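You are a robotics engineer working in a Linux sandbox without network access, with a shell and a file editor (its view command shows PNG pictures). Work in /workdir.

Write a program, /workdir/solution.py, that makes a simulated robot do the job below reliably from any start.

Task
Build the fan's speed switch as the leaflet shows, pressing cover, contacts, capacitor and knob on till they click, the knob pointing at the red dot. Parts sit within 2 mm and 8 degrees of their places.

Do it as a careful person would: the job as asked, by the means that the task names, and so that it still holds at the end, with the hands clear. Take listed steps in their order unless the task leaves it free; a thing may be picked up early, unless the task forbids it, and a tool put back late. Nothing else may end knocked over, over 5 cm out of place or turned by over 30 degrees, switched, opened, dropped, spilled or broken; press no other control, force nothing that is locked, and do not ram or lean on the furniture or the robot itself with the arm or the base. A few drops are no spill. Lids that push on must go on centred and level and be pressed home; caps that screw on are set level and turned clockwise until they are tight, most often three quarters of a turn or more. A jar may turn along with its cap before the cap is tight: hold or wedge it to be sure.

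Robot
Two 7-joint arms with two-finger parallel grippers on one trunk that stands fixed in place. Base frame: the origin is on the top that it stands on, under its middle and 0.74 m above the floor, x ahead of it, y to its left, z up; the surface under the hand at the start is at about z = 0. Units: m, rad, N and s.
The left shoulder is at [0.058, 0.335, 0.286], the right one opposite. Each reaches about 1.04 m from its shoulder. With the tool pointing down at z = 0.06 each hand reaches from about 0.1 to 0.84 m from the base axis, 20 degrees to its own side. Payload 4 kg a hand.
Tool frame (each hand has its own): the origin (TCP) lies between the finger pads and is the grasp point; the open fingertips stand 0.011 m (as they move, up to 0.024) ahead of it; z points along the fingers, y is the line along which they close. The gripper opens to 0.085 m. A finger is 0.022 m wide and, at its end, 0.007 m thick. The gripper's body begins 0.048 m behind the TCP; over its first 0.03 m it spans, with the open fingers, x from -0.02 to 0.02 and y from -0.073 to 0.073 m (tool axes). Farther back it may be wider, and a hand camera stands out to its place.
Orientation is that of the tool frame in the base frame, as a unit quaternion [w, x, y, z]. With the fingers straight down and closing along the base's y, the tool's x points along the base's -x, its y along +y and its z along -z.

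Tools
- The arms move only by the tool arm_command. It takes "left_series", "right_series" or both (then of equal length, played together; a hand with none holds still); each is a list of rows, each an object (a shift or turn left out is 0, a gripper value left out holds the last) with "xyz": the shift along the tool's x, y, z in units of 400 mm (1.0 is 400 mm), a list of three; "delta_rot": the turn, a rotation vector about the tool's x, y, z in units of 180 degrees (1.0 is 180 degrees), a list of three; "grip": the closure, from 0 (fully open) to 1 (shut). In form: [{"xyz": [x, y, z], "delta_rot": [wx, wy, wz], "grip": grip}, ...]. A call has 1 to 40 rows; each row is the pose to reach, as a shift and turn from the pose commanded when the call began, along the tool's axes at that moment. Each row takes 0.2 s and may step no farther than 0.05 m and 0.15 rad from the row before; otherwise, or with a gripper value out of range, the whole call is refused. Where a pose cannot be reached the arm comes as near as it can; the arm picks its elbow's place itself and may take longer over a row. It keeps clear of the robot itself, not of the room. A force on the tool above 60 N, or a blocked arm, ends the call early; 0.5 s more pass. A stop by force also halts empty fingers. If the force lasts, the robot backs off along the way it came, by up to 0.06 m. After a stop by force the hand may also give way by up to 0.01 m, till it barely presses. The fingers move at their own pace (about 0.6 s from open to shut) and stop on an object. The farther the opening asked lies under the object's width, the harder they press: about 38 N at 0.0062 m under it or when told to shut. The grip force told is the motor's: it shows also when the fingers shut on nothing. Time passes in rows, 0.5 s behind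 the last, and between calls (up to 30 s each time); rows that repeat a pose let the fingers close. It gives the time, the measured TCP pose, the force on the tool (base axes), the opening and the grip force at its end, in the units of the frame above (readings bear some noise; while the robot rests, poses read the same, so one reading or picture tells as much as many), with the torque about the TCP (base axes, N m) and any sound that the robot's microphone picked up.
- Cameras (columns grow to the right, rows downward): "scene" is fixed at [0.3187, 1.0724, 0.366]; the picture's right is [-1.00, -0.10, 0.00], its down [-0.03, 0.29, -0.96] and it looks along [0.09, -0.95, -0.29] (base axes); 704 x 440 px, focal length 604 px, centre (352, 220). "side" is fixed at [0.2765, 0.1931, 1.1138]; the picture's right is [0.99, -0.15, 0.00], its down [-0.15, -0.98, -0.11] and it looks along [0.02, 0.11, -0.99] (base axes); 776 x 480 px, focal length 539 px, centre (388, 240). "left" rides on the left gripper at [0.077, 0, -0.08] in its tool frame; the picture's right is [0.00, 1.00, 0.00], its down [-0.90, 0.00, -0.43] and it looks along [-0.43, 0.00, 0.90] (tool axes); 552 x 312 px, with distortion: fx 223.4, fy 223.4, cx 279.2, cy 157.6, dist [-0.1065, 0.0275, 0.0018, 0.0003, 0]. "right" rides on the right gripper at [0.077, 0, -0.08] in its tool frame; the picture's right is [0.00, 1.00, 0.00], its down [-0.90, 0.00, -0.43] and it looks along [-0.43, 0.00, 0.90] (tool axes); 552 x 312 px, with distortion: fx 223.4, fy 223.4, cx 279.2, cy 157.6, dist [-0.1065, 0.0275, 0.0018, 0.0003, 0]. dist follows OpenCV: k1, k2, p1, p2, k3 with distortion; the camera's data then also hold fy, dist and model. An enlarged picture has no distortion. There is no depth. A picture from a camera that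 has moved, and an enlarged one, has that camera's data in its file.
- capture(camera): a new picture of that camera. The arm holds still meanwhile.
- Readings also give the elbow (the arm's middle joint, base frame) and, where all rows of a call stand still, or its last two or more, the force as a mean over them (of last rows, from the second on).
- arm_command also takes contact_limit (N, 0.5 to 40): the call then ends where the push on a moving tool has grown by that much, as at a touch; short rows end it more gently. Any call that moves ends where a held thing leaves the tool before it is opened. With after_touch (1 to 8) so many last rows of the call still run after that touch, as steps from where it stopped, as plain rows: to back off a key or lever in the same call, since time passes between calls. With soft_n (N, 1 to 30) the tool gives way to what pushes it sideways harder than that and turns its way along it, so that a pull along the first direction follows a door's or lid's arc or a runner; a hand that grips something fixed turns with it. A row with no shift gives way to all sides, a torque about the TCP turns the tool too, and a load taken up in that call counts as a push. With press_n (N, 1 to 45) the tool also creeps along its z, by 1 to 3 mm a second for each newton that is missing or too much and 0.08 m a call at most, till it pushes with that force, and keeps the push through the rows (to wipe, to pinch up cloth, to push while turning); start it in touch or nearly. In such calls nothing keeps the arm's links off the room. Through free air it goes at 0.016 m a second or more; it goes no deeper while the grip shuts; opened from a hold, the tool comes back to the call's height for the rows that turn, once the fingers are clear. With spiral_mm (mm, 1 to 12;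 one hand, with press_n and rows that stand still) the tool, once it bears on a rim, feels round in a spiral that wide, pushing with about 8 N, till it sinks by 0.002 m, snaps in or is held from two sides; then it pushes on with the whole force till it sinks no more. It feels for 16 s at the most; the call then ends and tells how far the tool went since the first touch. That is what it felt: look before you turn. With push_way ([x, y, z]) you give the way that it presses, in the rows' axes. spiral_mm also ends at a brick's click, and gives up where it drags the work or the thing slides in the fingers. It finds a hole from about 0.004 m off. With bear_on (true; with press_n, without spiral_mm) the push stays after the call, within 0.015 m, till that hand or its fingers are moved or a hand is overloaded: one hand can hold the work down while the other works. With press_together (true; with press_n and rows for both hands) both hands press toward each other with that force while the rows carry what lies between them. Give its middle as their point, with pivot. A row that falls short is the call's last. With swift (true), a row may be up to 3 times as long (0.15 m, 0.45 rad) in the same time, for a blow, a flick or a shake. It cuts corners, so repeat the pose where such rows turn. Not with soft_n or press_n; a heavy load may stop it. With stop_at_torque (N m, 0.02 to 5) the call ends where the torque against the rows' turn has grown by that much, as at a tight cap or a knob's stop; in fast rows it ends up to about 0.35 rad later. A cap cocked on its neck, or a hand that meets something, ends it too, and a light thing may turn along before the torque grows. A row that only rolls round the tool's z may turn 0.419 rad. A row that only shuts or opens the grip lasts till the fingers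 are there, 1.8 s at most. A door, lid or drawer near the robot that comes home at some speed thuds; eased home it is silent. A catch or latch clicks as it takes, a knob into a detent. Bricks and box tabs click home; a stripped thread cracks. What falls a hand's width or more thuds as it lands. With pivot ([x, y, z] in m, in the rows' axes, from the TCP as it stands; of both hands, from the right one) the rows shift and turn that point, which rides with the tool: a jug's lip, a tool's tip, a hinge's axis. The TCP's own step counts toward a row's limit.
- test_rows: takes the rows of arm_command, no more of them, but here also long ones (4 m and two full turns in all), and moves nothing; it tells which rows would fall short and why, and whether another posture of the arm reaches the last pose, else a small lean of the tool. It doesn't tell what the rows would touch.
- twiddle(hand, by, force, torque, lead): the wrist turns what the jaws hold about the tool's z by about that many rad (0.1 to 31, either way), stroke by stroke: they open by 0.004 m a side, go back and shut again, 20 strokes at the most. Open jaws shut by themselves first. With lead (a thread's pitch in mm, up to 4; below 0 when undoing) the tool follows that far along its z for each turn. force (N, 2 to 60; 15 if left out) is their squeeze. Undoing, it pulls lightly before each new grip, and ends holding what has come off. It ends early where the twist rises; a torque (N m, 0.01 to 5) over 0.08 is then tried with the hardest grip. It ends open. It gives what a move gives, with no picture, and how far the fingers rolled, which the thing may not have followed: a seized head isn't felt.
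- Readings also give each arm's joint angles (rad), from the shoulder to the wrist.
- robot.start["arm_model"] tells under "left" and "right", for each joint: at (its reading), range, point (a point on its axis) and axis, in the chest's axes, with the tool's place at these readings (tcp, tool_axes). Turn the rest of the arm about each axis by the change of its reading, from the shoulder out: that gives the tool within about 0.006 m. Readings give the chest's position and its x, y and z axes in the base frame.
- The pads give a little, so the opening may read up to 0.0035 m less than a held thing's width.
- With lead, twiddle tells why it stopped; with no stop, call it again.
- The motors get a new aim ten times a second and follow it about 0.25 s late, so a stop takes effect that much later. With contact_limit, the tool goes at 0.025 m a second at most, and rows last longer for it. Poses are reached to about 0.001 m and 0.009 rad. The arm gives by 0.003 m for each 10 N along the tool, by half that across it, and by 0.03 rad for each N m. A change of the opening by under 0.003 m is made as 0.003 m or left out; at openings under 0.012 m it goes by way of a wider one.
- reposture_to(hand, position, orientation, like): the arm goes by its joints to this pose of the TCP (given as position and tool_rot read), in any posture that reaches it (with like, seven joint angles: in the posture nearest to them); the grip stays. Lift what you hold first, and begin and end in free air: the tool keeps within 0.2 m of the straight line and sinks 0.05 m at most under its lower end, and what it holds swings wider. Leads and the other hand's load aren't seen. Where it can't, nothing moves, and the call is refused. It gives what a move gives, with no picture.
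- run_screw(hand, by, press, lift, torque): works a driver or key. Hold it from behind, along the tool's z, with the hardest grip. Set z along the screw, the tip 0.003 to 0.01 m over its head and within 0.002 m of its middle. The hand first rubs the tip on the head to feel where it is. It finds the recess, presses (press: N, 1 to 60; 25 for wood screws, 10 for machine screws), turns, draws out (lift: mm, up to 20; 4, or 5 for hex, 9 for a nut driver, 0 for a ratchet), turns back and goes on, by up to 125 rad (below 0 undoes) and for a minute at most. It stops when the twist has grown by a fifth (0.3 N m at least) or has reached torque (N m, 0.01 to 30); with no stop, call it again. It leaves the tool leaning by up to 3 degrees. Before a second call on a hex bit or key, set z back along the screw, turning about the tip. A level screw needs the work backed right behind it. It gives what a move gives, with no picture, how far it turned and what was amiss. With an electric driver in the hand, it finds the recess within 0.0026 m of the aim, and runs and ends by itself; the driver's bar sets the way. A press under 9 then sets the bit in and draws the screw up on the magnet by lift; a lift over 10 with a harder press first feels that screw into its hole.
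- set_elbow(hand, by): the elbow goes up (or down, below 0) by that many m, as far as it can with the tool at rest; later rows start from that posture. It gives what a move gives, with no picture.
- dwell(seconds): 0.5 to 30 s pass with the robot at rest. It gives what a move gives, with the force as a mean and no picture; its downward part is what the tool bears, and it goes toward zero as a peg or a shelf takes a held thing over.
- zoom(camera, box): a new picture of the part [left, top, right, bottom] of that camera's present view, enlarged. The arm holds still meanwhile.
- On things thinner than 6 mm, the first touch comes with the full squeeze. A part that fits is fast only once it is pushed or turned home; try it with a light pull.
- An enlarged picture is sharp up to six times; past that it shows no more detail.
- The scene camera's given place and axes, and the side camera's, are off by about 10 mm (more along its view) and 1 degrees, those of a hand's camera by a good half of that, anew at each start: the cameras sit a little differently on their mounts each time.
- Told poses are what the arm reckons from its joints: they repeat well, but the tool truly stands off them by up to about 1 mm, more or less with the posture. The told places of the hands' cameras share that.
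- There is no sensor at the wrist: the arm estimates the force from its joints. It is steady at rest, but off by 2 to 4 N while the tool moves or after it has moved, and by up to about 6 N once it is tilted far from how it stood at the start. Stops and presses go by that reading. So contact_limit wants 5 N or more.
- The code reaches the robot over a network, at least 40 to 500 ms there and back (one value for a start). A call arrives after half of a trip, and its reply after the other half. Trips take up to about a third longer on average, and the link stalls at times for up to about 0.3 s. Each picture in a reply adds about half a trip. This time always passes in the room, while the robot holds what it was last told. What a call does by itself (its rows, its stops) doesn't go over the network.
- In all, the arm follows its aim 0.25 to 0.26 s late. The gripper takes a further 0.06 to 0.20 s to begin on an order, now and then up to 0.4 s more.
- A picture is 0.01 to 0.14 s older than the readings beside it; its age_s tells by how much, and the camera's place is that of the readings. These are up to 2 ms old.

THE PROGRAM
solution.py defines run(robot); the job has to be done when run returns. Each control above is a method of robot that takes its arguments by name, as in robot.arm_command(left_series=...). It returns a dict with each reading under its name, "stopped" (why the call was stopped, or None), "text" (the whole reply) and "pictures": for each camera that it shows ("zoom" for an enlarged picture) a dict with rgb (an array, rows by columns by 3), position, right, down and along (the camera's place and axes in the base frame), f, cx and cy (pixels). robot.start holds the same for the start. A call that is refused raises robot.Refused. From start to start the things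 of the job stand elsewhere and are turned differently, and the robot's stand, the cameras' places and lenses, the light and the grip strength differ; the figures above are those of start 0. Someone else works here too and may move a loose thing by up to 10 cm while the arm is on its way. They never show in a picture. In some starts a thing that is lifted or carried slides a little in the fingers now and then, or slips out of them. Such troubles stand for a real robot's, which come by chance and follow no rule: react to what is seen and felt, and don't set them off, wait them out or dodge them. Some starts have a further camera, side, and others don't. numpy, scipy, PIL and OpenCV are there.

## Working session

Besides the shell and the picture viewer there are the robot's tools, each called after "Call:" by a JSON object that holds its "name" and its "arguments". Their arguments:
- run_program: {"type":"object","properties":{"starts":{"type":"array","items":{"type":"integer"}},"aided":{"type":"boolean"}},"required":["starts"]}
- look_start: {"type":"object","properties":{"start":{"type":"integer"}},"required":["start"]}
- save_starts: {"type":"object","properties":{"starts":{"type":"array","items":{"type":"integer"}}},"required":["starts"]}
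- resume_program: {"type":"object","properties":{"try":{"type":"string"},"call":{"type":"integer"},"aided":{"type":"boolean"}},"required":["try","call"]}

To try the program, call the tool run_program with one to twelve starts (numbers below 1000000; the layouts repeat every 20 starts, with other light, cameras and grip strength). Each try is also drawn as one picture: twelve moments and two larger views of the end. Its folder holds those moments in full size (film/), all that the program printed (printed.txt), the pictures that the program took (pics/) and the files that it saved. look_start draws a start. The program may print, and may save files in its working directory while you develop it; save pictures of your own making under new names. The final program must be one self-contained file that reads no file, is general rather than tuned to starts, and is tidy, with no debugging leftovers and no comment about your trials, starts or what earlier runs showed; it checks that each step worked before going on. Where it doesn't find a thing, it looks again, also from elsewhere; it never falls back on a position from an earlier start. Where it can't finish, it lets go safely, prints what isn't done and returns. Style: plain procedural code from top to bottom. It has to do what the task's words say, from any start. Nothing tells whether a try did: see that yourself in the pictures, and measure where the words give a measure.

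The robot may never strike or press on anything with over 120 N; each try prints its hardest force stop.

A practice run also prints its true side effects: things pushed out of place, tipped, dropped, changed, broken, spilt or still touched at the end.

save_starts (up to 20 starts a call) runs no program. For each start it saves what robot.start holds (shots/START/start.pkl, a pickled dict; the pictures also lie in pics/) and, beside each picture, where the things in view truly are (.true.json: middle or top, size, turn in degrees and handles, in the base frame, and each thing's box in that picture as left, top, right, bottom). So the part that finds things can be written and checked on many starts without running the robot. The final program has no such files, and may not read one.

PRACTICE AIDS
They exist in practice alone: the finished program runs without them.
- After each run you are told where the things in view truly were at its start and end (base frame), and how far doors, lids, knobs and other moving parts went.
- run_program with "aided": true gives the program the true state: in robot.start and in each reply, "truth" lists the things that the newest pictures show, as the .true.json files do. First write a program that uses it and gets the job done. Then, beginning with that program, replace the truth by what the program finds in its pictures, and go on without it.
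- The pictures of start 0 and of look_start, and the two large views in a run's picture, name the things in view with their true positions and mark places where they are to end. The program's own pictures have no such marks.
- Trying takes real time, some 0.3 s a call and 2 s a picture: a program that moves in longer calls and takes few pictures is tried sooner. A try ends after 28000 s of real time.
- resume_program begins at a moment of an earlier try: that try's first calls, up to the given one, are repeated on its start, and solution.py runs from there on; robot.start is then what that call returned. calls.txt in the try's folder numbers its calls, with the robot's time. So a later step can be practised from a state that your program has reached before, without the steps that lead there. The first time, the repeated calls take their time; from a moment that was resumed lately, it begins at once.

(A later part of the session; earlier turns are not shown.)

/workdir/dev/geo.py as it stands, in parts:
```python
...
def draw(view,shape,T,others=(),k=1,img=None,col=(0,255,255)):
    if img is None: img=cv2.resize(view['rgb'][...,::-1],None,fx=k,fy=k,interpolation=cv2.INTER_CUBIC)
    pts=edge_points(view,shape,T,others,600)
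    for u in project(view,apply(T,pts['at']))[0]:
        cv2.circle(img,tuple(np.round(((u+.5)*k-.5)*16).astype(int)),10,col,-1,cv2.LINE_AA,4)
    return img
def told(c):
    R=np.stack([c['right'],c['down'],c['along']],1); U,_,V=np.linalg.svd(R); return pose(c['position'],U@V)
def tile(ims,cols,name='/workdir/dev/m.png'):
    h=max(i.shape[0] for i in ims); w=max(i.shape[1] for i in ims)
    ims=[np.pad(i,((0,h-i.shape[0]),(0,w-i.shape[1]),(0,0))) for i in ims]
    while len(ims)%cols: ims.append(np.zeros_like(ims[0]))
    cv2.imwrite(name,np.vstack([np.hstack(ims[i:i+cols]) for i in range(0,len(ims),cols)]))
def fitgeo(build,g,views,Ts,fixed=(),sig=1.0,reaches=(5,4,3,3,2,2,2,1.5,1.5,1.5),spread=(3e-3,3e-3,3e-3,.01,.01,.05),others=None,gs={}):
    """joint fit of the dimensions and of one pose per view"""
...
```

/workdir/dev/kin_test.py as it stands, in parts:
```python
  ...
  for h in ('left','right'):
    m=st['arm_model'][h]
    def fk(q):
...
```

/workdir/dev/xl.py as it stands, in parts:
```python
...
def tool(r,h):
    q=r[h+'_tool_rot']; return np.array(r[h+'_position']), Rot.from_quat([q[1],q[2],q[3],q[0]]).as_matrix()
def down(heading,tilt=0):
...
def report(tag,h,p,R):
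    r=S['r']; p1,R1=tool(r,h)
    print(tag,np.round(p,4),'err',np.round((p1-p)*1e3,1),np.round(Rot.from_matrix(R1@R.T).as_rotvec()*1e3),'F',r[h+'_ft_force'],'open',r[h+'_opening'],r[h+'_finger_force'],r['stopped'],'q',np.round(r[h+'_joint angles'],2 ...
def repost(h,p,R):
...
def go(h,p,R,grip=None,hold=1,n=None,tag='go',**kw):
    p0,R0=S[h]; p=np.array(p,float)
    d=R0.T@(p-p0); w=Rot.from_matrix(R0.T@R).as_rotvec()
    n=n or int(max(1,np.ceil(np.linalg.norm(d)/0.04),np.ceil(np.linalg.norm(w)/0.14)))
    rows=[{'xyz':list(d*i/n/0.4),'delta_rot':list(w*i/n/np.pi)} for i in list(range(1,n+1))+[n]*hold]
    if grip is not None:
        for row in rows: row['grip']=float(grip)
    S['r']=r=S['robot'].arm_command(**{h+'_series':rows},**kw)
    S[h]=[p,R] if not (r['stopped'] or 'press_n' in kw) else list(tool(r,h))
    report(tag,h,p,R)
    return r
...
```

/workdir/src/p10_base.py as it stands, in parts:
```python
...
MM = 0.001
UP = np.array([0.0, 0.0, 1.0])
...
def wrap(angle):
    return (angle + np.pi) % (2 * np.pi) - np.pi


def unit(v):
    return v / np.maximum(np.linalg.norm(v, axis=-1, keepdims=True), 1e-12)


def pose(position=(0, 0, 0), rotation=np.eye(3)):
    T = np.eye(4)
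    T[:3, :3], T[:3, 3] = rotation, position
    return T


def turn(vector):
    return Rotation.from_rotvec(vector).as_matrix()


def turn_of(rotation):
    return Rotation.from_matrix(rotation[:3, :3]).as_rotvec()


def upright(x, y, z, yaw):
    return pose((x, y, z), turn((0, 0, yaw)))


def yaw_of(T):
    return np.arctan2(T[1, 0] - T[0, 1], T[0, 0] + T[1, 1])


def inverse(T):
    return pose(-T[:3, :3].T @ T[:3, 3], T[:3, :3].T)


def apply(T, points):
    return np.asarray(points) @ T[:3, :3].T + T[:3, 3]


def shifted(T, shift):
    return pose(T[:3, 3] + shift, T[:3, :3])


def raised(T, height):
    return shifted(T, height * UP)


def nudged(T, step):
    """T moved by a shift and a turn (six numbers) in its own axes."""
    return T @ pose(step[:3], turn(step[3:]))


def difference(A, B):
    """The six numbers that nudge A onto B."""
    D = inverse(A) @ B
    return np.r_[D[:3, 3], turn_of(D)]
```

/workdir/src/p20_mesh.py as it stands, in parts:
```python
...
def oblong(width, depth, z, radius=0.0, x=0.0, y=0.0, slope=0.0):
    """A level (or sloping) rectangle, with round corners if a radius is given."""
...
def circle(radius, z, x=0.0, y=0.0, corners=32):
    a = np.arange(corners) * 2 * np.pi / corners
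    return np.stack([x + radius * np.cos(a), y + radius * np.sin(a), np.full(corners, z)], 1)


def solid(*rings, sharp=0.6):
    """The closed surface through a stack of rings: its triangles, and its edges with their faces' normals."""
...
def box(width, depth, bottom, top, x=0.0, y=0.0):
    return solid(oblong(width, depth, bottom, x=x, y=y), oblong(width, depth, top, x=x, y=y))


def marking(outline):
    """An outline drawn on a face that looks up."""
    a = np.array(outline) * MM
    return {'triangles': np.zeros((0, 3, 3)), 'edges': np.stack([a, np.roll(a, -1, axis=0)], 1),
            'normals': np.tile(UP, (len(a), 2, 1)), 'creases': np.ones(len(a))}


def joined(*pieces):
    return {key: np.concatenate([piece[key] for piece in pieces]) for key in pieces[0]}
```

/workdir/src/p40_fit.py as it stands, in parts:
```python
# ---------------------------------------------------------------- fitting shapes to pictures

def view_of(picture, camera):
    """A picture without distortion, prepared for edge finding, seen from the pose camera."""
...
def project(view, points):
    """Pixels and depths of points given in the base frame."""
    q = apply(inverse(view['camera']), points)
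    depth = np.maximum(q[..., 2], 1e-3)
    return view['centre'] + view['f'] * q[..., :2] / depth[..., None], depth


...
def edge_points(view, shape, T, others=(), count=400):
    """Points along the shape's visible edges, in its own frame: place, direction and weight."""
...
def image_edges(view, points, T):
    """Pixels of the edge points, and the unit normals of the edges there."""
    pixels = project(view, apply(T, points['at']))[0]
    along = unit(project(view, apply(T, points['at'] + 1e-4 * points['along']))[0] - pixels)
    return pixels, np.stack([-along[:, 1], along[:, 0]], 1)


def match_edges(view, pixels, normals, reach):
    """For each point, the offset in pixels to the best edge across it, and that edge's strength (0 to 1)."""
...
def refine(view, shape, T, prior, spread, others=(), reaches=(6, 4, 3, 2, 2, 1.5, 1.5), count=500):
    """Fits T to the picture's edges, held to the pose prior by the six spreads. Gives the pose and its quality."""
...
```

```bash
cd /workdir; cat >> dev/geo.py <<'E'
def key(g,mark='red'):
    s=g['s']; t=g['t']; w=g['w']; d=g['d']; r=g['r']; e=g['e']
    P=[solid(oblong(g['fw'],g['fd'],0,g['fr']),oblong(g['fw'],g['fd'],g['fh'],g['fr'])),
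       solid(oblong(g['bw'],g['bd'],g['fh'],r),oblong(w,d,t-e,r,slope=s),oblong(w-.27*e,d-.27*e,t-e/2,r-.13*e,slope=s),oblong(w-e,d-e,t-.13*e,r-e/2,slope=s),oblong(w-2*e,d-2*e,t,r-e*.9,slope=s),sharp=.7)]
    def dot(rad,y):
        c=circle(rad,t,0,y,16); c[:,2]+=s*c[:,1]; return marking(c)
    if mark=='red': P+=[dot(g['ro'],0),dot(g['ri'],0)]
    else: P+=[dot(g['dr'],(i-(mark-1)/2)*g['dp']) for i in range(mark)]
    return joined(*P)
KEY=dict(fw=20,fd=29,fr=3,fh=3,bw=16,bd=24,w=15.5,d=23,r=4,t=24,s=0.08,e=2,ro=3.3,ri=2.3,dr=1.8,dp=5)
def cover(g):
    P=[solid(oblong(g['w'],g['d'],0,g['r']),oblong(g['w'],g['d'],g['h'],g['r']))]
    return joined(*P,*[marking(oblong(g['ww'],g['wd'],g['h'],g['wr'],x=g['wx']+g['p']*i,y=g['wy'])) for i in (-1.5,-.5,.5,1.5)])
COVER=dict(w=120,d=57,r=3,h=20,ww=17,wd=25,wr=4,wx=0,wy=-9,p=26)
def contact(g):
    c=g['c']; return joined(solid(oblong(g['w'],g['d'],0),oblong(g['w'],g['d'],g['h']-c),oblong(g['w']-2*c,g['d']-2*c,g['h'])),*[box(g['tw'],g['td'],g['h'],g['th'],y=s*g['ty']) for s in (-1,1)])
CONTACT=dict(w=12,d=14,h=16,c=.5,tw=6.3,td=1.2,th=24,ty=3.3)
def cap(g):
    c=g['c']; return solid(oblong(g['w'],g['d'],0),oblong(g['w'],g['d'],g['h']-c),oblong(g['w']-2*c,g['d']-2*c,g['h']))
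CAP=dict(w=38,d=20,h=29,c=.6)
def knob(g):
    return joined(solid(circle(g['r0'],0),circle(g['r1'],g['h']-g['cz']),circle(g['r1']-g['c'],g['h']),sharp=.5),marking(oblong(g['pw'],g['pl'],g['h'],y=g['py'])))
KNOB=dict(r0=15.7,r1=15,h=19,cz=1.5,c=1.5,pw=2.4,pl=11.5,py=-7)
def spring(g):
    return solid(circle(g['ro'],g['b']),circle(g['ro'],g['t']),circle(g['ri'],g['t']),circle(g['ri'],g['b']))
SPRING=dict(ro=6,ri=4.8,b=.8,t=12)
def bar(g):
    return joined(box(g['w'],g['d'],0,g['bh']),box(g['w'],g['wd'],g['bh'],g['wh'],y=g['wy']),*[box(g['tw'],g['td'],g['wh'],g['h'],x=g['tx']+26*i,y=g['ty']) for i in (-1.5,-.5,.5,1.5)])
BAR=dict(w=104,d=10,bh=2,wd=2.4,wh=11,wy=0,tw=12,td=2.4,h=16,tx=0,ty=0)
def coarse(view,shape,T,r=3e-3,st=.4e-3,ya=(0,)):
    best=None
    for a in ya:
        for dx in np.arange(-r,r+1e-9,1e-3):
            for dy in np.arange(-r,r+1e-9,1e-3):
                U=nudged(T,np.array([dx,dy,0,0,0,a])); pts=edge_points(view,shape,U,(),150); px,nr=image_edges(view,pts,U); o,s=match_edges(view,px,nr,4); q=(s*pts['weight']*np.exp(-o**2/18)).sum()/pts['weight'].sum()
                if best is None or q>best[0]: best=(q,U)
    return best[1]
E
cat > dev/fit_parts.py <<'E'
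import pickle,sys; sys.path.insert(0,'/workdir/dev')
from geo import *
np.set_printoptions(suppress=True)
L=pickle.load(open('/workdir/runs/006_start0/log.pkl','rb')); x=np.load('/workdir/dev/cal1.npy')
V={i:view_of(l['pic'],nudged(told(l['pic']),x)) for i,l in enumerate(L) if l['hand']=='left'}
def tp(i,name,k=0):
    t=[t for t in L[i]['truth'] if name in t['name']][k]; return upright(*t['centre'][:2],0.0042,np.radians(t['yaw']))
ims=[]
def job(name,build,g,idx,Ts,fixed=(),show=(0,1),**kw):
    vs=[V[i] for i in idx]; Ts=[coarse(v,build(g),T,2e-3) for v,T in zip(vs,Ts)]
    print(name,end=': '); g,Ts=fitgeo(build,g,vs,Ts,fixed=fixed,sig=1,spread=(1e-3,1e-3,.2e-3,.001,.001,.02),reaches=(8,6,5,4,4,3,3,2,2,2,1.5,1.5),**kw)
    print('    ',[np.round(T[:3,3]*1e3,1).tolist() for T in Ts])
    for k in show:
        im=draw(vs[k],build(g),Ts[k],k=2); u=project(vs[k],apply(Ts[k],[0,0,.01]))[0]*2; a=int(np.clip(u[0]-260,0,im.shape[1]-520)); b=int(np.clip(u[1]-230,0,im.shape[0]-460)); ims.append(im[b:b+460,a:a+520])
job('key',key,KEY,[20,22,12,14],[tp(20,'red'),tp(22,'red'),tp(12,'red'),tp(14,'red')],fixed=('dr','dp','e'),gs={'s':.05},show=(0,))
job('blue',lambda g:key(g,3),KEY,[12,13,14],[tp(12,'blue')]*3,fixed=('ro','ri','e'),gs={'s':.05},show=(2,))
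job('cover',cover,COVER,[26,27,28],[tp(26,'cover')]*3,show=(2,))
job('contact',contact,CONTACT,[38,39,40],[upright(.211,.115,.0042,np.radians(-135))]*3,show=(1,))
job('cap',cap,CAP,[30,31,32],[tp(31,'capac')]*3,show=(2,))
job('knob',knob,KNOB,[34,35,36],[tp(34,'knob')]*3,show=(0,))
job('spring',spring,SPRING,[16,17,18],[upright(.536,.464,.0042,0)]*3,show=(0,))
job('bar',bar,BAR,[12,13,14],[tp(12,'latch')]*3,show=(0,1))
tile(ims,3)
E
python3 dev/fit_parts.py
```

```text
key: fw=20.18(0.12) fd=29.01(0.07) fr=3.00(0.12) fh=3.01(0.12) bw=16.13(0.13) bd=25.00(0.10) w=15.09(0.08) d=24.44(0.09) r=4.61(0.12) t=25.26(0.15) s=-0.00(0.01) ro=3.63(0.03) ri=2.56(0.03) | inliers 0.81
     [[548.4, 357.0, 4.2], [571.4, 337.9, 4.2], [548.4, 357.2, 4.2], [548.1, 356.9, 4.2]]
blue: fw=20.20(0.25) fd=29.14(0.34) fr=3.22(0.48) fh=2.77(0.34) bw=15.91(0.30) bd=24.41(0.50) w=15.43(0.27) d=24.18(0.51) r=4.25(0.42) t=25.16(0.29) s=0.04(0.03) dr=1.83(0.10) dp=5.38(0.18) | inliers 0.87
     [[569.2, 396.0, 4.2], [568.9, 395.5, 4.2], [568.9, 395.8, 4.2]]
cover: w=119.99(0.40) d=57.09(0.23) r=3.99(0.33) h=19.56(0.43) ww=17.29(0.11) wd=26.21(0.16) wr=3.92(0.26) wx=-0.02(0.08) wy=-8.03(0.07) p=25.97(0.09) | inliers 0.93
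     [[264.8, -18.0, 4.2], [264.8, -18.0, 4.2], [264.8, -18.2, 4.1]]
contact: w=12.10(0.03) d=14.10(0.04) h=15.69(0.09) c=-0.00(0.02) tw=7.00(0.05) td=0.91(0.03) th=23.40(0.10) ty=3.51(0.01) | inliers 0.67
     [[211.1, 114.9, 4.2], [210.9, 115.1, 4.2], [211.4, 114.8, 4.2]]
cap: w=38.15(0.06) d=20.10(0.04) h=27.63(0.12) c=0.00(0.02) | inliers 0.67
     [[242.3, 67.0, 4.2], [242.2, 67.0, 4.2], [242.3, 66.8, 4.3]]
knob: r0=15.70(0.08) r1=15.57(0.03) h=18.64(0.25) cz=1.56(0.07) c=1.52(0.02) pw=2.73(0.04) pl=11.96(0.10) py=-6.94(0.05) | inliers 0.61
     [[179.9, 4.3, 4.2], [180.1, 4.3, 4.2], [179.8, 4.6, 4.2]]
spring: ro=6.03(0.03) ri=4.99(0.03) b=0.77(0.67) t=12.00(0.61) | inliers 0.54
     [[535.8, 463.6, 4.2], [535.8, 463.7, 4.2], [535.8, 463.7, 4.2]]
bar: w=103.62(0.34) d=9.21(0.10) bh=2.09(0.38) wd=1.88(0.13) wh=10.10(0.38) wy=0.03(0.08) tw=12.91(0.24) td=2.45(0.12) h=15.72(0.39) tx=-0.20(0.17) ty=-0.10(0.08) | inliers 0.72
     [[622.2, 342.0, 4.2], [621.9, 342.0, 4.2], [622.1, 342.1, 4.2]]
```

View /workdir/dev/m.png

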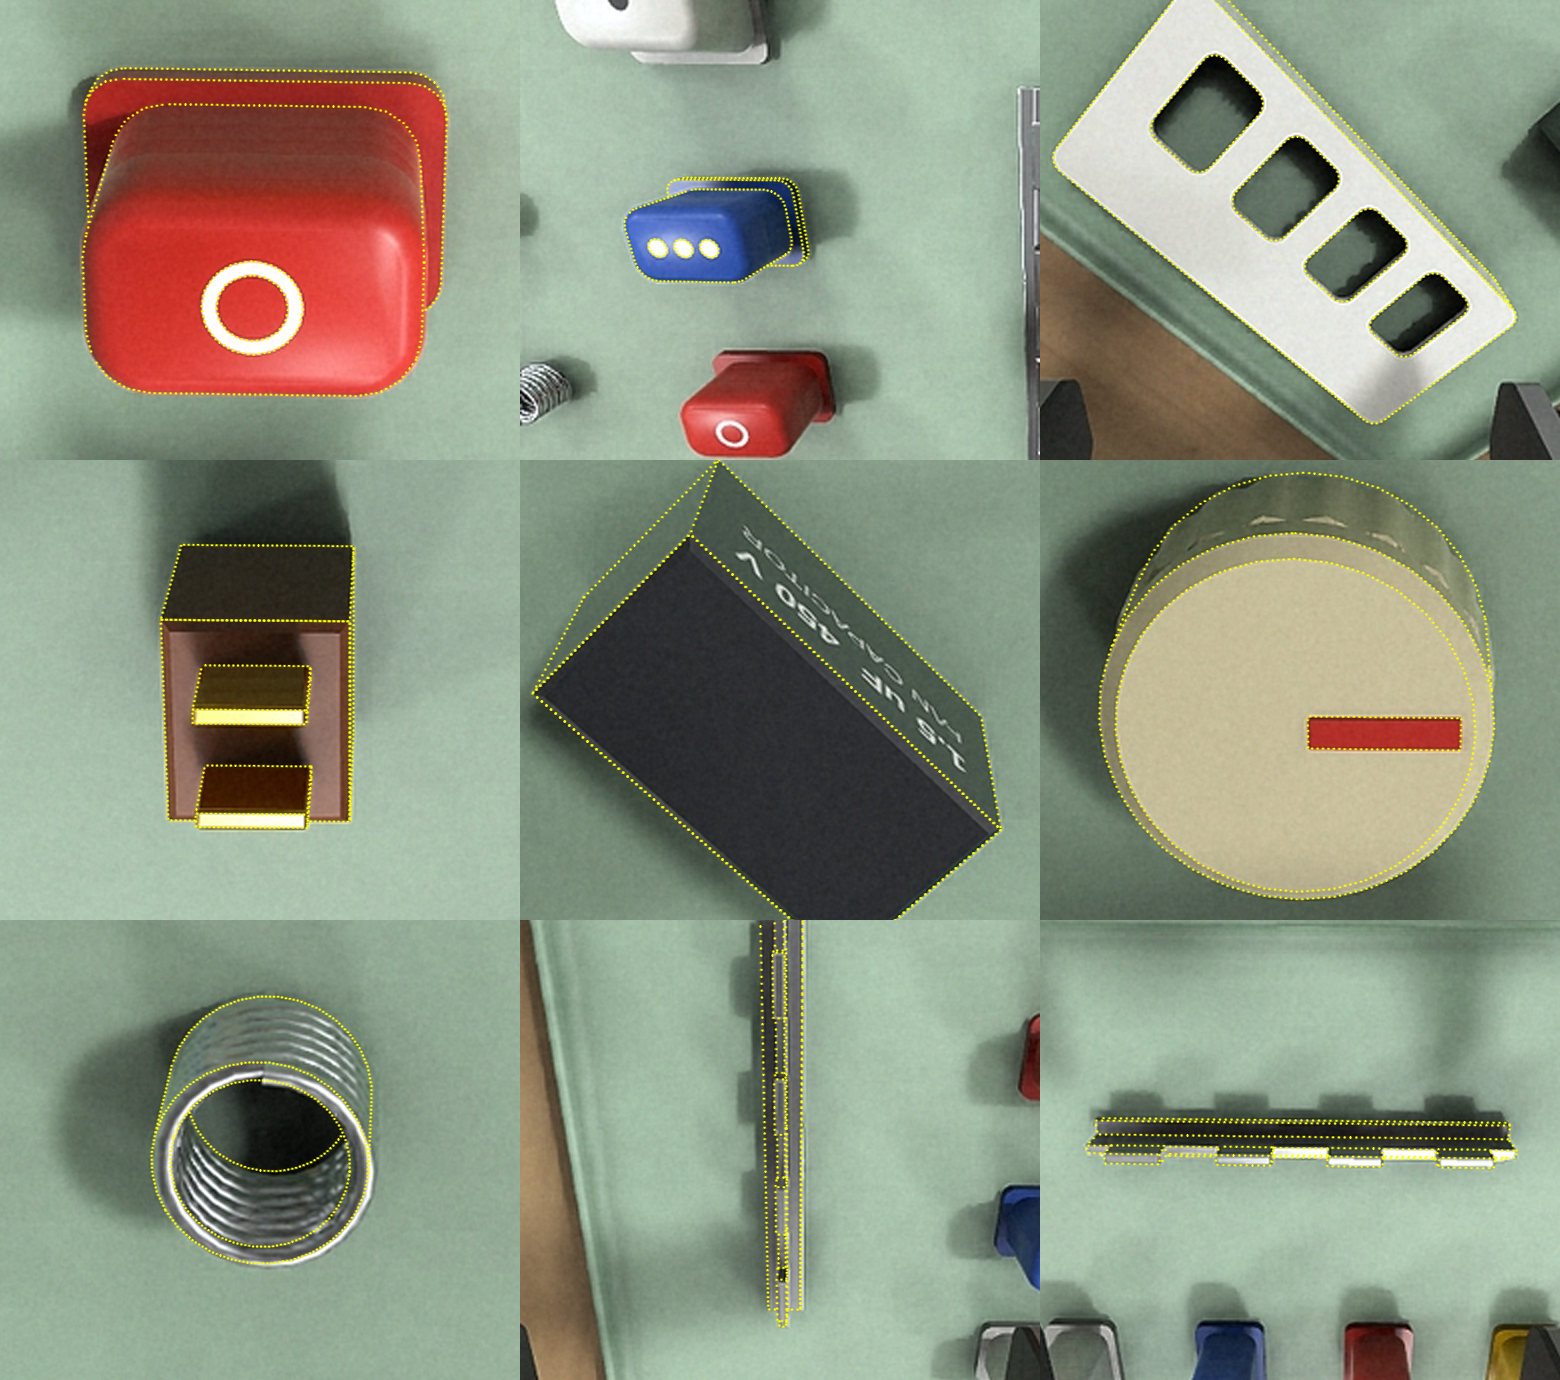

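```bash
cd /workdir; cat > dev/fit_finger.py <<'E'
import pickle,sys; sys.path.insert(0,'/workdir/dev')
from geo import *
np.set_printoptions(suppress=True)
L=pickle.load(open('/workdir/runs/006_start0/log.pkl','rb')); x=np.load('/workdir/dev/cal1.npy')
a=unit(np.array([-.4303,0,.9027])); M=pose((.077,0,-.0802),np.stack([[0,1,0],np.cross(a,[0,1,0]),a],1))
def ahead(w): return np.sqrt(57.5**2-(w/2-5.5)**2)-33
def fingers(g,w):
    t=ahead(w)+g['dz']; P=[]
    for s in (-1,1):
        P.append(solid(oblong(g['pw'],g['pt'],t-g['pl'],y=s*(w/2+g['dy']+g['pt']/2)),oblong(g['pw'],g['pt'],t-g['r'],y=s*(w/2+g['dy']+g['pt']/2)),oblong(g['pw']-.6*g['r'],g['pt'],t-.3*g['r'],y=s*(w/2+g['dy']+g['pt']/2)),oblong(g['pw']-2*g['r'],g['pt'],t,y=s*(w/2+g['dy']+g['pt']/2))))
        P.append(solid(*[oblong(g['bw'],th,t-z,y=s*(w/2+g['dy']+g['pt']+th/2)) for z,th in ((30,g['b2']),(g['z1'],g['b1']),(g['z0'],g['b0']))]))
    return joined(*P)
g=dict(dz=0,dy=0,pw=22,pt=7,pl=37.5,r=4,bw=13,b2=7,z1=8,b1=6.5,z0=3,b0=4.5)
ims=[]
for i in (44,45,46):
    v=view_of(L[i]['pic'],nudged(M,x)); w=L[i]['opening']*1e3
    g2,Ts=fitgeo(lambda g:fingers(g,w),g,[v],[np.eye(4)],sig=1,spread=(.5e-3,.5e-3,.1e-3,1e-3,1e-3,1e-3),reaches=(10,8,6,5,4,3,3,2,2)); print(w,np.round(difference(np.eye(4),Ts[0])*1e3,2))
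    ims.append(draw(v,fingers(g2,w),Ts[0],k=1.4))
tile(ims[1:],2)
E
python3 dev/fit_finger.py
```

```text
dz=-0.03(0.44) dy=-0.03(0.15) pw=21.90(0.17) pt=6.62(0.07) pl=37.19(0.20) r=4.15(0.37) bw=12.54(0.42) b2=7.40(0.17) z1=8.59(0.78) b1=7.24(0.21) z0=3.41(0.87) b0=3.97(0.69) | inliers 0.66
59.2 [ 0.07  0.04 -0.    0.07  0.07 -0.1 ]
dz=0.10(0.42) dy=0.01(0.07) pw=21.92(0.17) pt=6.61(0.05) pl=37.24(0.15) r=3.96(0.33) bw=12.28(0.28) b2=7.37(0.10) z1=8.37(0.76) b1=7.15(0.13) z0=4.88(0.32) b0=4.91(0.35) | inliers 0.65
25.3 [-0.05 -0.    0.    0.13  0.08 -0.26]
dz=0.18(0.42) dy=-0.10(0.04) pw=21.95(0.17) pt=6.61(0.05) pl=37.33(0.14) r=4.03(0.32) bw=11.89(0.25) b2=7.43(0.09) z1=8.33(0.70) b1=7.08(0.12) z0=4.71(0.29) b0=4.91(0.33) | inliers 0.65
12.5 [-0.09 -0.01  0.    0.2   0.05 -0.17]
```

View /workdir/dev/m.png

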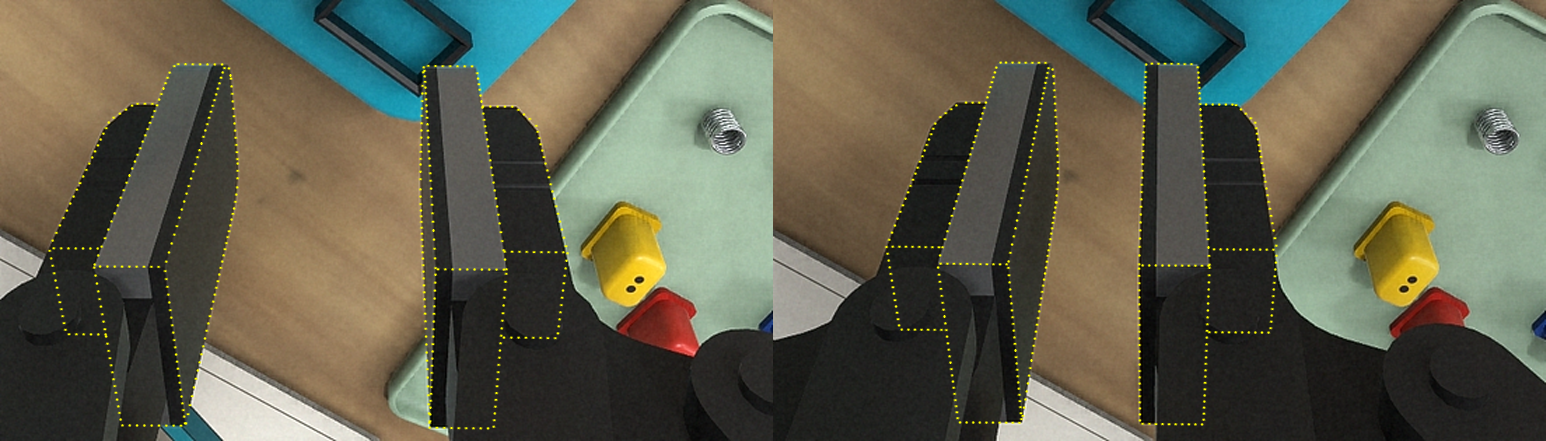

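```bash
cd /workdir; cat > src/p30_parts.py <<'E'
def socket(width, depth, x, y, height, wall, lead):
    rims = ((wall, 0), (wall, height), (lead, height), (0, height - 1.25), (0, 0))
    return solid(*[oblong(width + 2 * out, depth + 2 * out, DECK + z, x=x, y=y) for out, z in rims])


def foot_fittings():
    """What stands on the fan foot: posts, latch channel, sockets, the knob's shaft and its dial."""
    posts = [solid(oblong(4, 8, DECK, x=x, y=POST_Y), oblong(4, 8, POST_TOP - 1.4, x=x, y=POST_Y),
                   oblong(1.2, 5.2, POST_TOP, x=x, y=POST_Y)) for x in POST_X]
    contacts = [socket(12.5, 14.5, x, 11, 7, 2.3, 1.3) for x in POST_X[1:]]
    shaft = solid(*[circle(r, z, *DIAL, corners=16) for r, z in ((3, DECK), (3, 35.7), (1.8, 36.9))])
    ticks = [marking(oblong(4.5, 0.9, DECK, x=23) @ turn((0, 0, k * np.pi / 6)).T + (*DIAL, 0)) for k in range(12)]
    return joined(*posts, socket(104.6, 10.6, 0, -21, 4, 2.1, 2.1), *contacts, socket(38.6, 20.6, -56, 49, 8, 2.5, 1.3),
                  shaft, *ticks)


def key_shape(dots):
    body = solid(oblong(16, 25, 3, 4.4), oblong(15.1, 24.4, 23.1, 4.6), oblong(14.6, 23.9, 24.1, 4.3),
                 oblong(13.1, 22.4, 24.85, 3.6), oblong(11.1, 20.4, 25.1, 2.8), sharp=0.7)
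    marks = [circle(1.85, 25.1, y=5.3 * (i - (dots - 1) / 2), corners=16) for i in range(dots)]
    marks = marks or [circle(3.6, 25.1, corners=16), circle(2.55, 25.1, corners=16)]
    return joined(solid(oblong(20, 29, 0, 3), oblong(20, 29, 3, 3)), body, *map(marking, marks))


def finger_reach(opening):
    """How far the fingertips stand ahead of the TCP."""
    return np.sqrt(0.0575 ** 2 - (opening / 2 - 0.0055) ** 2) - 0.033


def finger_shape(opening, grown=0.0):
    tip, gap = finger_reach(opening) / MM, opening / MM / 2
    pieces = []
    for side in (-1, 1):
        pad = ((22, 37.3), (22, 4), (19.6, 1.2), (14, 0))
        pieces.append(solid(*[oblong(w + 2 * grown, 6.6 + 2 * grown, tip - z + grown, y=side * (gap + 3.3))
                              for w, z in pad]))
        back = ((14, 22, 70), (14, 12, 32), (12, 7.2, 26), (12, 7.1, 8.4), (12, 4.9, 4.8))
        pieces.append(solid(*[oblong(w + 2 * grown, t + 2 * grown, tip - z + grown, y=side * (gap + 6.6 + t / 2))
                              for w, t, z in back]))
    return joined(*pieces)


DECK, POST_TOP, POST_X, POST_Y, DIAL = 24.0, 50.0, (-39, -13, 13, 39), -45.0, (58.0, 51.0)
TRAY_FLOOR = 4.2 * MM
FITTINGS = foot_fittings()

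# size: of the part; across: the axis along which it is gripped, and width: its width there;
# tip: height of the fingertips over its underside; period: the turn after which it looks the same.
KINDS = {
    'latch bar': dict(size=(104, 10, 16), across=1, width=2.4, tip=6.0, period=np.pi, shape=joined(
        box(104, 10, 0, 2), box(104, 2.3, 2, 10.2), *[box(13, 2.3, 10.2, 15.9, x=x) for x in POST_X])),
    'spring': dict(size=(12, 12, 13), across=1, width=12, tip=4.0, period=0, shape=solid(
        circle(6.05, 0.8), circle(6.05, 12), circle(5, 12), circle(5, 0.8))),
    'cover': dict(size=(120, 57, 20), across=1, width=57, tip=9.5, period=2 * np.pi, shape=joined(
        solid(oblong(120, 57, 0, 4), oblong(120, 57, 19.8, 4)),
        *[marking(oblong(17.2, 26.2, 19.8, 4, x=x, y=-8)) for x in POST_X])),
    'contact': dict(size=(12, 14, 24), across=0, width=12, tip=10.0, period=np.pi, shape=joined(
        box(12, 14, 0, 15.6), box(7, 0.9, 15.6, 23.5, y=3.5), box(7, 0.9, 15.6, 23.5, y=-3.5))),
    'capacitor': dict(size=(38, 20, 29), across=1, width=20, tip=13.0, period=np.pi, shape=box(38.1, 20.1, 0, 27.8)),
    'knob': dict(size=(32, 32, 19), across=1, width=31.5, tip=5.0, period=2 * np.pi, shape=joined(
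        solid(circle(15.7, 0), circle(15.6, 17.2), circle(14.05, 18.7), sharp=0.5),
        marking(oblong(2.7, 12, 18.7, y=-7)))),
}
KEYS = ('red key', 'white key', 'yellow key', 'blue key')
KINDS.update({name: dict(size=(20, 29, 25), across=1, width=25, tip=10.0, period=np.pi, shape=key_shape(dots))
              for dots, name in enumerate(KEYS)})

# The leaflet's steps: the part, its place on the foot, the height at which it first meets its guide,
# and whether it has to click.
STEPS = ([('latch bar', (0, -21, DECK), DECK + 4, False)]
         + [('spring', (x, POST_Y, DECK), POST_TOP, False) for x in POST_X]
         + [(name, (x, POST_Y, DECK + 13), POST_TOP, False) for name, x in zip(KEYS, POST_X)]
         + [('cover', (0, -37, DECK), DECK + 38, True)]
         + [('contact', (x, 11, DECK), DECK + 7, True) for x in POST_X[1:]]
         + [('capacitor', (-56, 49, DECK), DECK + 8, True), ('knob', (*DIAL, DECK), 37.0, True)])


E
cat > src/p45_search.py <<'E'
def edge_field(view, cell):
    """The picture's edges on a grid of cell pixels: strength as length, twice the direction as angle."""
    small = cv2.resize(view['tones'], None, fx=1 / cell, fy=1 / cell, interpolation=cv2.INTER_AREA)
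    gx, gy = cv2.Sobel(small, -1, 1, 0, scale=0.125), cv2.Sobel(small, -1, 0, 1, scale=0.125)
    xx, xy, yy = (gx * gx).sum(2), (gx * gy).sum(2), (gy * gy).sum(2)
    contrast = np.sqrt(xx + yy) / (small.mean(2) + 40)
    field = np.dstack([xx - yy, 2 * xy]) * (contrast / (contrast + 0.08) / (xx + yy + 1e-6))[..., None]
    field = np.pad(cv2.GaussianBlur(field, (0, 0), 0.5), ((1, 1), (1, 1), (0, 0)))
    return np.ascontiguousarray(field, np.float32).view(np.complex64)[..., 0]


def search(view, shape, guesses, shifts, step, others=(), best=4, count=200):
    """Tries each guessed pose at each shift (spaced by step). Gives the best distinct poses with their scores."""
    depth = project(view, guesses[0][:3, 3] + shifts.mean(0))[1]
    cell = max(1.0, 0.8 * step * view['f'] / depth)
    field = edge_field(view, cell)
    back = inverse(view['camera'])
    moves = (shifts @ back[:3, :3].T).astype(np.float32)
    scores = np.zeros((len(guesses), len(shifts)))
    for i, T in enumerate(guesses):
        points = edge_points(view, shape, T, others, count)
        if len(points['at']) < 12:
            continue
        normals = image_edges(view, points, T)[1]
        wanted = (points['weight'] * (normals[:, 0] - 1j * normals[:, 1]) ** 2).astype(np.complex64)
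        q = apply(back @ T, points['at']).astype(np.float32)
        scale = np.float32(view['f'] / cell) / (q[:, 2] + moves[:, 2:])
        u, v = [np.clip((q[:, k] + moves[:, k:k + 1]) * scale + np.float32((view['centre'][k] + 0.5) / cell + 1),
                        0, field.shape[1 - k] - 1).astype(np.int32) for k in (0, 1)]
        scores[i] = (field[v, u] @ wanted).real / points['weight'].sum()
    corners = shape['edges'][::max(1, len(shape['edges']) // 20), 0]
    found = []
    for flat in np.argsort(-scores, axis=None)[:3000]:
        i, k = divmod(flat, len(shifts))
        T = shifted(guesses[i], shifts[k])
        spots = apply(T, corners)
        if all(np.linalg.norm(spots - other, axis=1).max() > 2.5 * step for _, _, other in found):
            found.append((scores[i, k], T, spots))
            if len(found) == best:
                break
    return [(score, T) for score, T, _ in found]


def grid(first, second, step):
    """Shifts over the rectangle that two vectors and their opposites span."""
    a, b = [np.linspace(-1, 1, 2 * int(np.ceil(np.linalg.norm(v) / step)) + 1) for v in (first, second)]
    return (a[:, None, None] * np.array(first) + b[:, None] * np.array(second)).reshape(-1, 3)


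def locate(view, shape, guesses, shifts, step, spread, others=()):
    """The pose that fits the picture best among the guesses and shifts, and its quality."""
    best = guesses[0], 0.0
    for _, T in search(view, shape, guesses, shifts, step, others):
        first = np.clip(1.3 * step * view['f'] / project(view, T[:3, 3])[1], 3, 12)
        fit = refine(view, shape, T, T, spread, others, np.geomspace(first, 1.5, 6))
        if fit[1] > best[1]:
            best = fit
    return best


E
cat > src/p50_arm.py <<'E'
# ---------------------------------------------------------------- the arms

HANDS = ('left', 'right')
UPPER_ARM, FOREARM, WRIST_TO_TCP, SHOULDER_HEIGHT = 0.4208, 0.3143, 0.3095, 0.286
FULL_OPENING = 0.085
CAMERA_MOUNT = pose((0.077, 0, -0.0802), turn((0, -0.4448, 0)) @ turn((0, 0, np.pi / 2)))
CLEAR_HEIGHT = 0.075

now = {}


class Trouble(Exception):
    """Something that keeps the present attempt from going on."""


def begin(robot):
    now.clear()
    now.update(robot=robot, reading=robot.start, placed=[], loose=[], clicked=False, aim={}, settled={}, mount={},
               base={hand: np.array(robot.start['arm_model'][hand]['point'][0][:2]) for hand in HANDS})
    for hand in HANDS:
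        now['aim'][hand], now['settled'][hand] = tool_pose(hand), 1


def tool_pose(hand):
    w, x, y, z = now['reading'][hand + '_tool_rot']
    return pose(now['reading'][hand + '_position'], Rotation.from_quat([x, y, z, w]).as_matrix())


def opening(hand):
    return now['reading'][hand + '_opening']


def pointing_down(position, heading):
    """The tool straight down, with its camera looking toward the heading."""
    return pose(position, turn((0, 0, heading)) @ np.diag([-1.0, 1.0, -1.0]))


def heading_of(T):
    return np.arctan2(-T[0, 1], T[1, 1])


def bearing(hand, position):
    """Distance and direction of a place from the arm's base."""
    x, y = np.asarray(position)[:2] - now['base'][hand]
    return np.hypot(x, y), np.arctan2(y, x)


def wrist_roll(hand, T):
    return wrap(heading_of(T) - bearing(hand, T[:3, 3])[1] - np.pi)


def elbow_up(hand, T):
    """The joint angles that hold the tool at T with the elbow straight up."""
    wrist = T[:3, 3] - WRIST_TO_TCP * T[:3, 2]
    out, direction = bearing(hand, wrist)
    rise = wrist[2] - SHOULDER_HEIGHT
    elbow = np.arccos(np.clip((out ** 2 + rise ** 2 - UPPER_ARM ** 2 - FOREARM ** 2) / (2 * UPPER_ARM * FOREARM), -1, 1))
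    shoulder = np.arctan2(out, rise) - np.arctan2(FOREARM * np.sin(elbow), UPPER_ARM + FOREARM * np.cos(elbow))
    sign = -1 if hand == 'left' else 1
    return [sign * direction, shoulder, 0.0, elbow, 0.0, np.pi - shoulder - elbow, sign * wrist_roll(hand, T)]


def send(hand, poses, gap=None, touching=False, **options):
    """Plays the poses as rows, with the fingers at gap. Tells why the call stopped, if it did."""
    rows = []
    for T in poses:
        step = difference(now['aim'][hand], T)
        rows.append({'xyz': (step[:3] / 0.4).tolist(), 'delta_rot': (step[3:] / np.pi).tolist()})
        if gap is not None:
            rows[-1]['grip'] = float(np.clip(1 - gap / FULL_OPENING, 0, 1))
    now['reading'] = reading = now['robot'].arm_command(**{hand + '_series': rows}, **options)
    now['clicked'] |= 'click' in reading['text'].lower()
    error = difference(poses[-1], tool_pose(hand))
    if reading['stopped'] or 'press_n' in options:
        now['aim'][hand], now['settled'][hand] = tool_pose(hand), 0
    elif touching:
        now['aim'][hand] = poses[-1]
    else:
        # The commanded pose isn't told, and the joints move in small steps: average it from the readings.
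        strayed = np.linalg.norm(error[:3]) > 2.5 * MM or np.linalg.norm(error[3:]) > 0.02
        now['settled'][hand] = 1 if strayed else min(now['settled'][hand] + 1, 10)
        now['aim'][hand] = nudged(poses[-1], error / now['settled'][hand])
    return reading['stopped']


def line(start, goal, pace=0.03):
    step = difference(start, goal)
    count = int(max(np.linalg.norm(step[:3]) / pace, np.linalg.norm(step[3:]) / 0.12)) + 1
    return [nudged(start, step * (i + 1) / count) for i in range(count)]


def slide(hand, goal, pace=0.03, **options):
    """A short straight move."""
    return send(hand, line(now['aim'][hand], goal, pace) + [goal], **options)


def set_fingers(hand, gap, touching=False):
    send(hand, [now['aim'][hand]] * 3, gap=gap, touching=touching)


def swing(hand, start, goal):
    """The way between two poses that keeps off the arm's base and within the wrist's range of roll."""
    rolls = [wrist_roll(hand, T) for T in (start, goal)]
    leans = [turn_of(pointing_down((0, 0, 0), heading_of(T)).T @ T) for T in (start, goal)]
    least = min(0.27, *[bearing(hand, T[:3, 3])[0] for T in (start, goal)])
    for count in range(1, 200):
        poses = [start]
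        for share in np.arange(1, count + 1) / count:
            position = (1 - share) * start[:3, 3] + share * goal[:3, 3]
            out, direction = bearing(hand, position)
            position[:2] += max(0.0, least - out) * np.array([np.cos(direction), np.sin(direction)])
            heading = (1 - share) * rolls[0] + share * rolls[1] + direction + np.pi
            poses.append(pointing_down(position, heading) @ pose(rotation=turn((1 - share) * leans[0] + share * leans[1])))
        steps = np.array([difference(A, B) for A, B in zip(poses, poses[1:])])
        if np.linalg.norm(steps[:, :3], axis=1).max() < 0.035 and np.linalg.norm(steps[:, 3:], axis=1).max() < 0.14:
            break
    return poses[1:]


def travel(hand, goal, below=0.025, gap=None):
    """Goes up, across and down to the goal. Below tells how far the hand or its load reaches under the TCP."""
    start = now['aim'][hand]
    over = [raised(T, max(0.0, CLEAR_HEIGHT + below - T[2, 3])) for T in (start, goal)]
    poses = (line(start, over[0], 0.02) if over[0][2, 3] > start[2, 3] else []) + swing(hand, *over)
    poses += ([over[1]] + line(over[1], goal, 0.02) if over[1][2, 3] > goal[2, 3] else []) + [goal]
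    for part in np.array_split(np.array(poses), len(poses) // 21 + 1):
        if send(hand, list(part), gap=gap):
            raise Trouble('a move was stopped: %s' % now['reading']['stopped'])
    if np.linalg.norm(difference(goal, tool_pose(hand))[:3]) > 4 * MM:
        raise Trouble('the %s arm does not reach its goal' % hand)


def reposture(hand, goal):
    x, y, z, w = Rotation.from_matrix(goal[:3, :3]).as_quat().tolist()
    now['reading'] = now['robot'].reposture_to(hand=hand, position=goal[:3, 3].tolist(), orientation=[w, x, y, z],
                                               like=[float(q) for q in elbow_up(hand, goal)])
    now['aim'][hand], now['settled'][hand] = tool_pose(hand), 1


# ---------------------------------------------------------------- the cameras

def told_pose(picture):
    axes = np.stack([picture['right'], picture['down'], picture['along']], 1)
    return pose(picture['position'], Rotation.from_matrix(axes).as_matrix())


def hand_view(hand, picture):
    """A hand camera's picture, with the camera's corrected pose, the tool's pose and the fingers in it."""
    tool = told_pose(picture) @ inverse(CAMERA_MOUNT)
    view = view_of(picture, tool @ now['mount'].get(hand, CAMERA_MOUNT))
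    view.update(tool=tool, fingers=(finger_shape(opening(hand), 0.4), tool))
    return view


def look_at(hand, points, margin):
    """An enlarged picture from the hand's camera that shows the points with a margin round them."""
    lens = now['robot'].start['pictures'][hand]
    size = np.array(lens['rgb'].shape[1::-1])
    q = apply(inverse(tool_pose(hand) @ now['mount'].get(hand, CAMERA_MOUNT)), points)
    xy = q[:, :2] / q[:, 2:]
    r2 = np.minimum((xy ** 2).sum(1, keepdims=True), 2)
    k1, k2 = (lens.get('dist') or (0, 0))[:2]
    pixels = lens['f'] * xy * (1 + k1 * r2 + k2 * r2 ** 2) + (lens['cx'], lens['cy'])
    pad = lens['f'] * margin / q[:, 2].mean()
    low, high = np.clip(pixels.min(0) - pad, 0, size), np.clip(pixels.max(0) + pad, 0, size)
    half = size / 2 * np.clip(((high - low) / size).max(), 1 / 6, 0.98)
    middle = np.clip((low + high) / 2, half, size - half)
    box_pixels = np.r_[middle - half, middle + half].round().astype(int).tolist()
    return hand_view(hand, now['robot'].zoom(camera=hand, box=box_pixels)['pictures']['zoom'])


E
cat > dev/stage1.py <<'E'
import pickle
LOG=[]
def log(*a):
    with open('trace.txt','a') as f: print(*a,file=f)
np.set_printoptions(suppress=True,linewidth=200)
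_send=send
def send(hand,poses,gap=None,touching=False,**o):
    s=_send(hand,poses,gap,touching,**o); r=now['reading']
    log('  send',len(poses),gap,o,'goal',np.round(poses[-1][:3,3]*1e3,1),'err',np.round((tool_pose(hand)[:3,3]-poses[-1][:3,3])*1e3,1),'F',r[hand+'_ft_force'],'open',r[hand+'_opening'],r[hand+'_finger_force'],s,[l for l in r['text'].split('\n') if not l.startswith(('left','right','chest','time'))],'t',r['time'])
    return s
_locate=locate
def locate(view,shape,guesses,shifts,step,spread,others=()):
    T,q=_locate(view,shape,guesses,shifts,step,spread,others)
    LOG.append(dict(view={k:v for k,v in view.items() if k!='tones'},shape=shape,T=T,q=q,others=list(others),tag=now.get('tag',''),guess=guesses[len(guesses)//2]))
    log('  locate#%d'%(len(LOG)-1),now.get('tag'),'q %.2f'%q,'d',np.round(difference(guesses[len(guesses)//2],T)*1e3,1))
    return T,q
def corners(kind,T):
    w,d,h=KINDS[kind]['size']; return apply(T,np.array([(x*w/2,y*d/2,z*h) for x in(-1,1) for y in(-1,1) for z in(0,1)])*MM)
def placed(): return [(KINDS[k]['shape'],now['foot']@P) for k,P in now['placed']]
def sight_foot(hand,around,margin,others=(),span=2e-3):
    v=look_at(hand,around,margin); T=now['foot']; now['tag']='foot'
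    T,q=locate(v,FITTINGS,[T],grid((span,0,0),(0,span,0),.5e-3),.5e-3,(2e-3,2e-3,1e-3,3e-3,3e-3,.01),[v['fingers'],*placed(),*others])
    return T,q
def run(robot):
    begin(robot); hand='left'
    now['mount'][hand]=nudged(CAMERA_MOUNT,np.load('/workdir/dev/cal1.npy'))
    now['foot']=upright(.3463,.219,0,-2.2787); fy=yaw_of(now['foot'])
    try:
        done=list(PRE)
        for i in done: now['placed'].append((STEPS[i][0],pose(np.array(STEPS[i][1])*MM)))
        if not done: reposture(hand,pointing_down((.4,.3,.2),fy+np.pi))
        for i,(kind,place,entry,click) in enumerate(STEPS):
            if i in done: continue
            K=KINDS[kind]; log('=====',i,kind)
            travel(hand,now['aim'][hand])
            tr=robot.capture(camera='side')['truth']
            t=[t for t in tr if kind.split()[0] in t['name'] and t['foot_top_z'][0]<.01][0]
            P=upright(*t['centre'][:2],TRAY_FLOOR,np.radians(t['yaw'])); w=K['width']*MM
            off=np.pi if K['across']==1 else -np.pi/2
            def grasp(P): return pointing_down(P[:3,3]+UP*(K['tip']*MM+finger_reach(w)),yaw_of(P)+off)
            gap=min(w+.012,.085)
            travel(hand,raised(grasp(P),.05),gap=gap)
            v=look_at(hand,corners(kind,P),.008); now['tag']=kind+' tray'
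            P,q=locate(v,K['shape'],[P],grid((3e-3,0,0),(0,3e-3,0),.5e-3),.5e-3,(3e-3,3e-3,.3e-3,1e-3,1e-3,.03 if K['period'] else 1e-4),[v['fingers']])
            if q<.3:
                log('moved?'); tr=robot.capture(camera='side')['truth']
                t=[t for t in tr if kind.split()[0] in t['name'] and t['foot_top_z'][0]<.01][0]; P=upright(*t['centre'][:2],TRAY_FLOOR,np.radians(t['yaw']))
                travel(hand,raised(grasp(P),.05),gap=gap); v=look_at(hand,corners(kind,P),.008)
                P,q=locate(v,K['shape'],[P],grid((3e-3,0,0),(0,3e-3,0),.5e-3),.5e-3,(3e-3,3e-3,.3e-3,1e-3,1e-3,.03 if K['period'] else 1e-4),[v['fingers']])
            P=upright(*P[:2,3],TRAY_FLOOR,yaw_of(P)); G=grasp(P)
            slide(hand,raised(G,.025)); slide(hand,G,pace=.005,contact_limit=10)
            v=look_at(hand,corners(kind,P),.005); now['tag']=kind+' between'
            P2,q=locate(v,K['shape'],[P],grid((2e-3,0,0),(0,2e-3,0),.5e-3),.5e-3,(3e-3,3e-3,.3e-3,1e-3,1e-3,.03 if K['period'] else 1e-4),[v['fingers']])
            set_fingers(hand,0,True)
            H=inverse(v['tool'])@P2; H0=inverse(G)@P; H0[0,3],H0[2,3]=H[0,3],H[2,3]; H=H0
            goal=now['foot']@pose(np.array(place)*MM); lift=(entry-place[2])*MM
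            hover=raised(goal,lift+.005)@inverse(H)
            travel(hand,hover,below=H[2,3])
            for k in range(2):
                v=look_at(hand,corners(kind,tool_pose(hand)@H),.004); now['tag']=kind+' held'
                T=v['tool']@H; sp=np.abs(H[:3,:3].T)@[1e-3,.3e-3,.5e-3]; sr=np.abs(H[:3,:3].T)@[3e-3,.01,3e-3 if kind!='knob' else .03]
                T,q=locate(v,K['shape'],[T],grid(v['tool'][:3,0]*1.5e-3,v['tool'][:3,2]*.5e-3,.5e-3),.5e-3,np.r_[sp,sr],[v['fingers']])
                H=inverse(v['tool'])@T; log('   H',np.round(difference(inverse(H0),inverse(H))*1e3,2))
                F,q=sight_foot(hand,np.r_[apply(now['foot'],[[0,0,.024]]),[goal[:3,3]]],.035,[(K['shape'],T)])
                now['foot']=upright(*F[:3,3],yaw_of(F)); goal=now['foot']@pose(np.array(place)*MM)
                log('   lateral now',np.round(difference(goal,T)*1e3,2))
                if k==0: slide(hand,raised(goal,lift+.002)@inverse(H))
            now['clicked']=False
            end=raised(goal,-.001)@inverse(H)
            slide(hand,raised(goal,lift+.0015)@inverse(H))
            slide(hand,end,pace=.002,contact_limit=10,touching=True)
            log('   height',np.round(difference(goal,tool_pose(hand)@H)*1e3,1))
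            if click:
                for f in (20,30,40):
                    if now['clicked']: break
                    send(hand,[now['aim'][hand]]*6,press_n=f)
                    log('   height',np.round(difference(goal,tool_pose(hand)@H)*1e3,1),now['clicked'])
            v=look_at(hand,corners(kind,goal),.008); now['tag']=kind+' in'; LOG.append(dict(view={k:x for k,x in v.items() if k!='tones'},shape=K['shape'],T=v['tool']@H,q=0,others=[v['fingers']],tag='in',guess=goal))
            set_fingers(hand,w+(.003 if kind=='contact' else .006),True)
            slide(hand,raised(now['aim'][hand],.045),pace=.01)
            tr=robot.capture(camera='side')['truth']; log('   TRUTH',[(t['name'],t['centre'],t['foot_top_z'],t['yaw'],t['tilt']) for t in tr if (kind.split()[0] in t['name'] and t['foot_top_z'][0]>.01) or 'foot' in t['name']],'goal',np.round(goal[:3,3],4))
            v=look_at(hand,corners(kind,goal),.008); now['tag']=kind+' placed'
            T,q=locate(v,K['shape'],[goal],grid((1e-3,0,0),(0,0,2e-3),.5e-3),.5e-3,(1e-3,1e-3,2e-3,1e-2,1e-2,.03),[v['fingers'],*placed(),(FITTINGS,now['foot'])])
            now['placed'].append((kind,pose(np.array(place)*MM)))
    finally:
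        pickle.dump(LOG,open('log.pkl','wb'))
E
cat src/p10_base.py src/p20_mesh.py src/p30_parts.py src/p40_fit.py src/p45_search.py src/p50_arm.py dev/stage1.py > solution.py; echo "PRE=[]" >> solution.py
python3 - <<'E'
exec(open('/workdir/solution.py').read()); print(np.round(CAMERA_MOUNT,4))
E
cat > dev/show.py <<'E'
import sys,pickle,glob; sys.path.insert(0,'/workdir/dev')
from geo import *
run=sys.argv[1]; L=pickle.load(open(glob.glob(f'/workdir/runs/{run}*/log.pkl')[0],'rb')); cols=int(sys.argv[2]); k=float(sys.argv[3]); idx=eval(sys.argv[4]); ims=[]
for i in idx:
    l=L[i]; im=draw(l['view'],l['shape'],l['T'],l['others'],k=k) if l.get('shape') is not None and len(sys.argv)<6 else cv2.resize(l['view']['rgb'][...,::-1],None,fx=k,fy=k)
    cv2.putText(im,f"{i} {l['tag']} {l['q']:.2f}",(3,12),0,0.45,(255,0,255),1); ims.append(im)
tile(ims,cols)
E
```

```text
[[ 0.     -0.9027 -0.4303  0.077 ]
 [ 1.      0.      0.      0.    ]
 [ 0.     -0.4303  0.9027 -0.0802]
 [ 0.      0.      0.      1.    ]]
```

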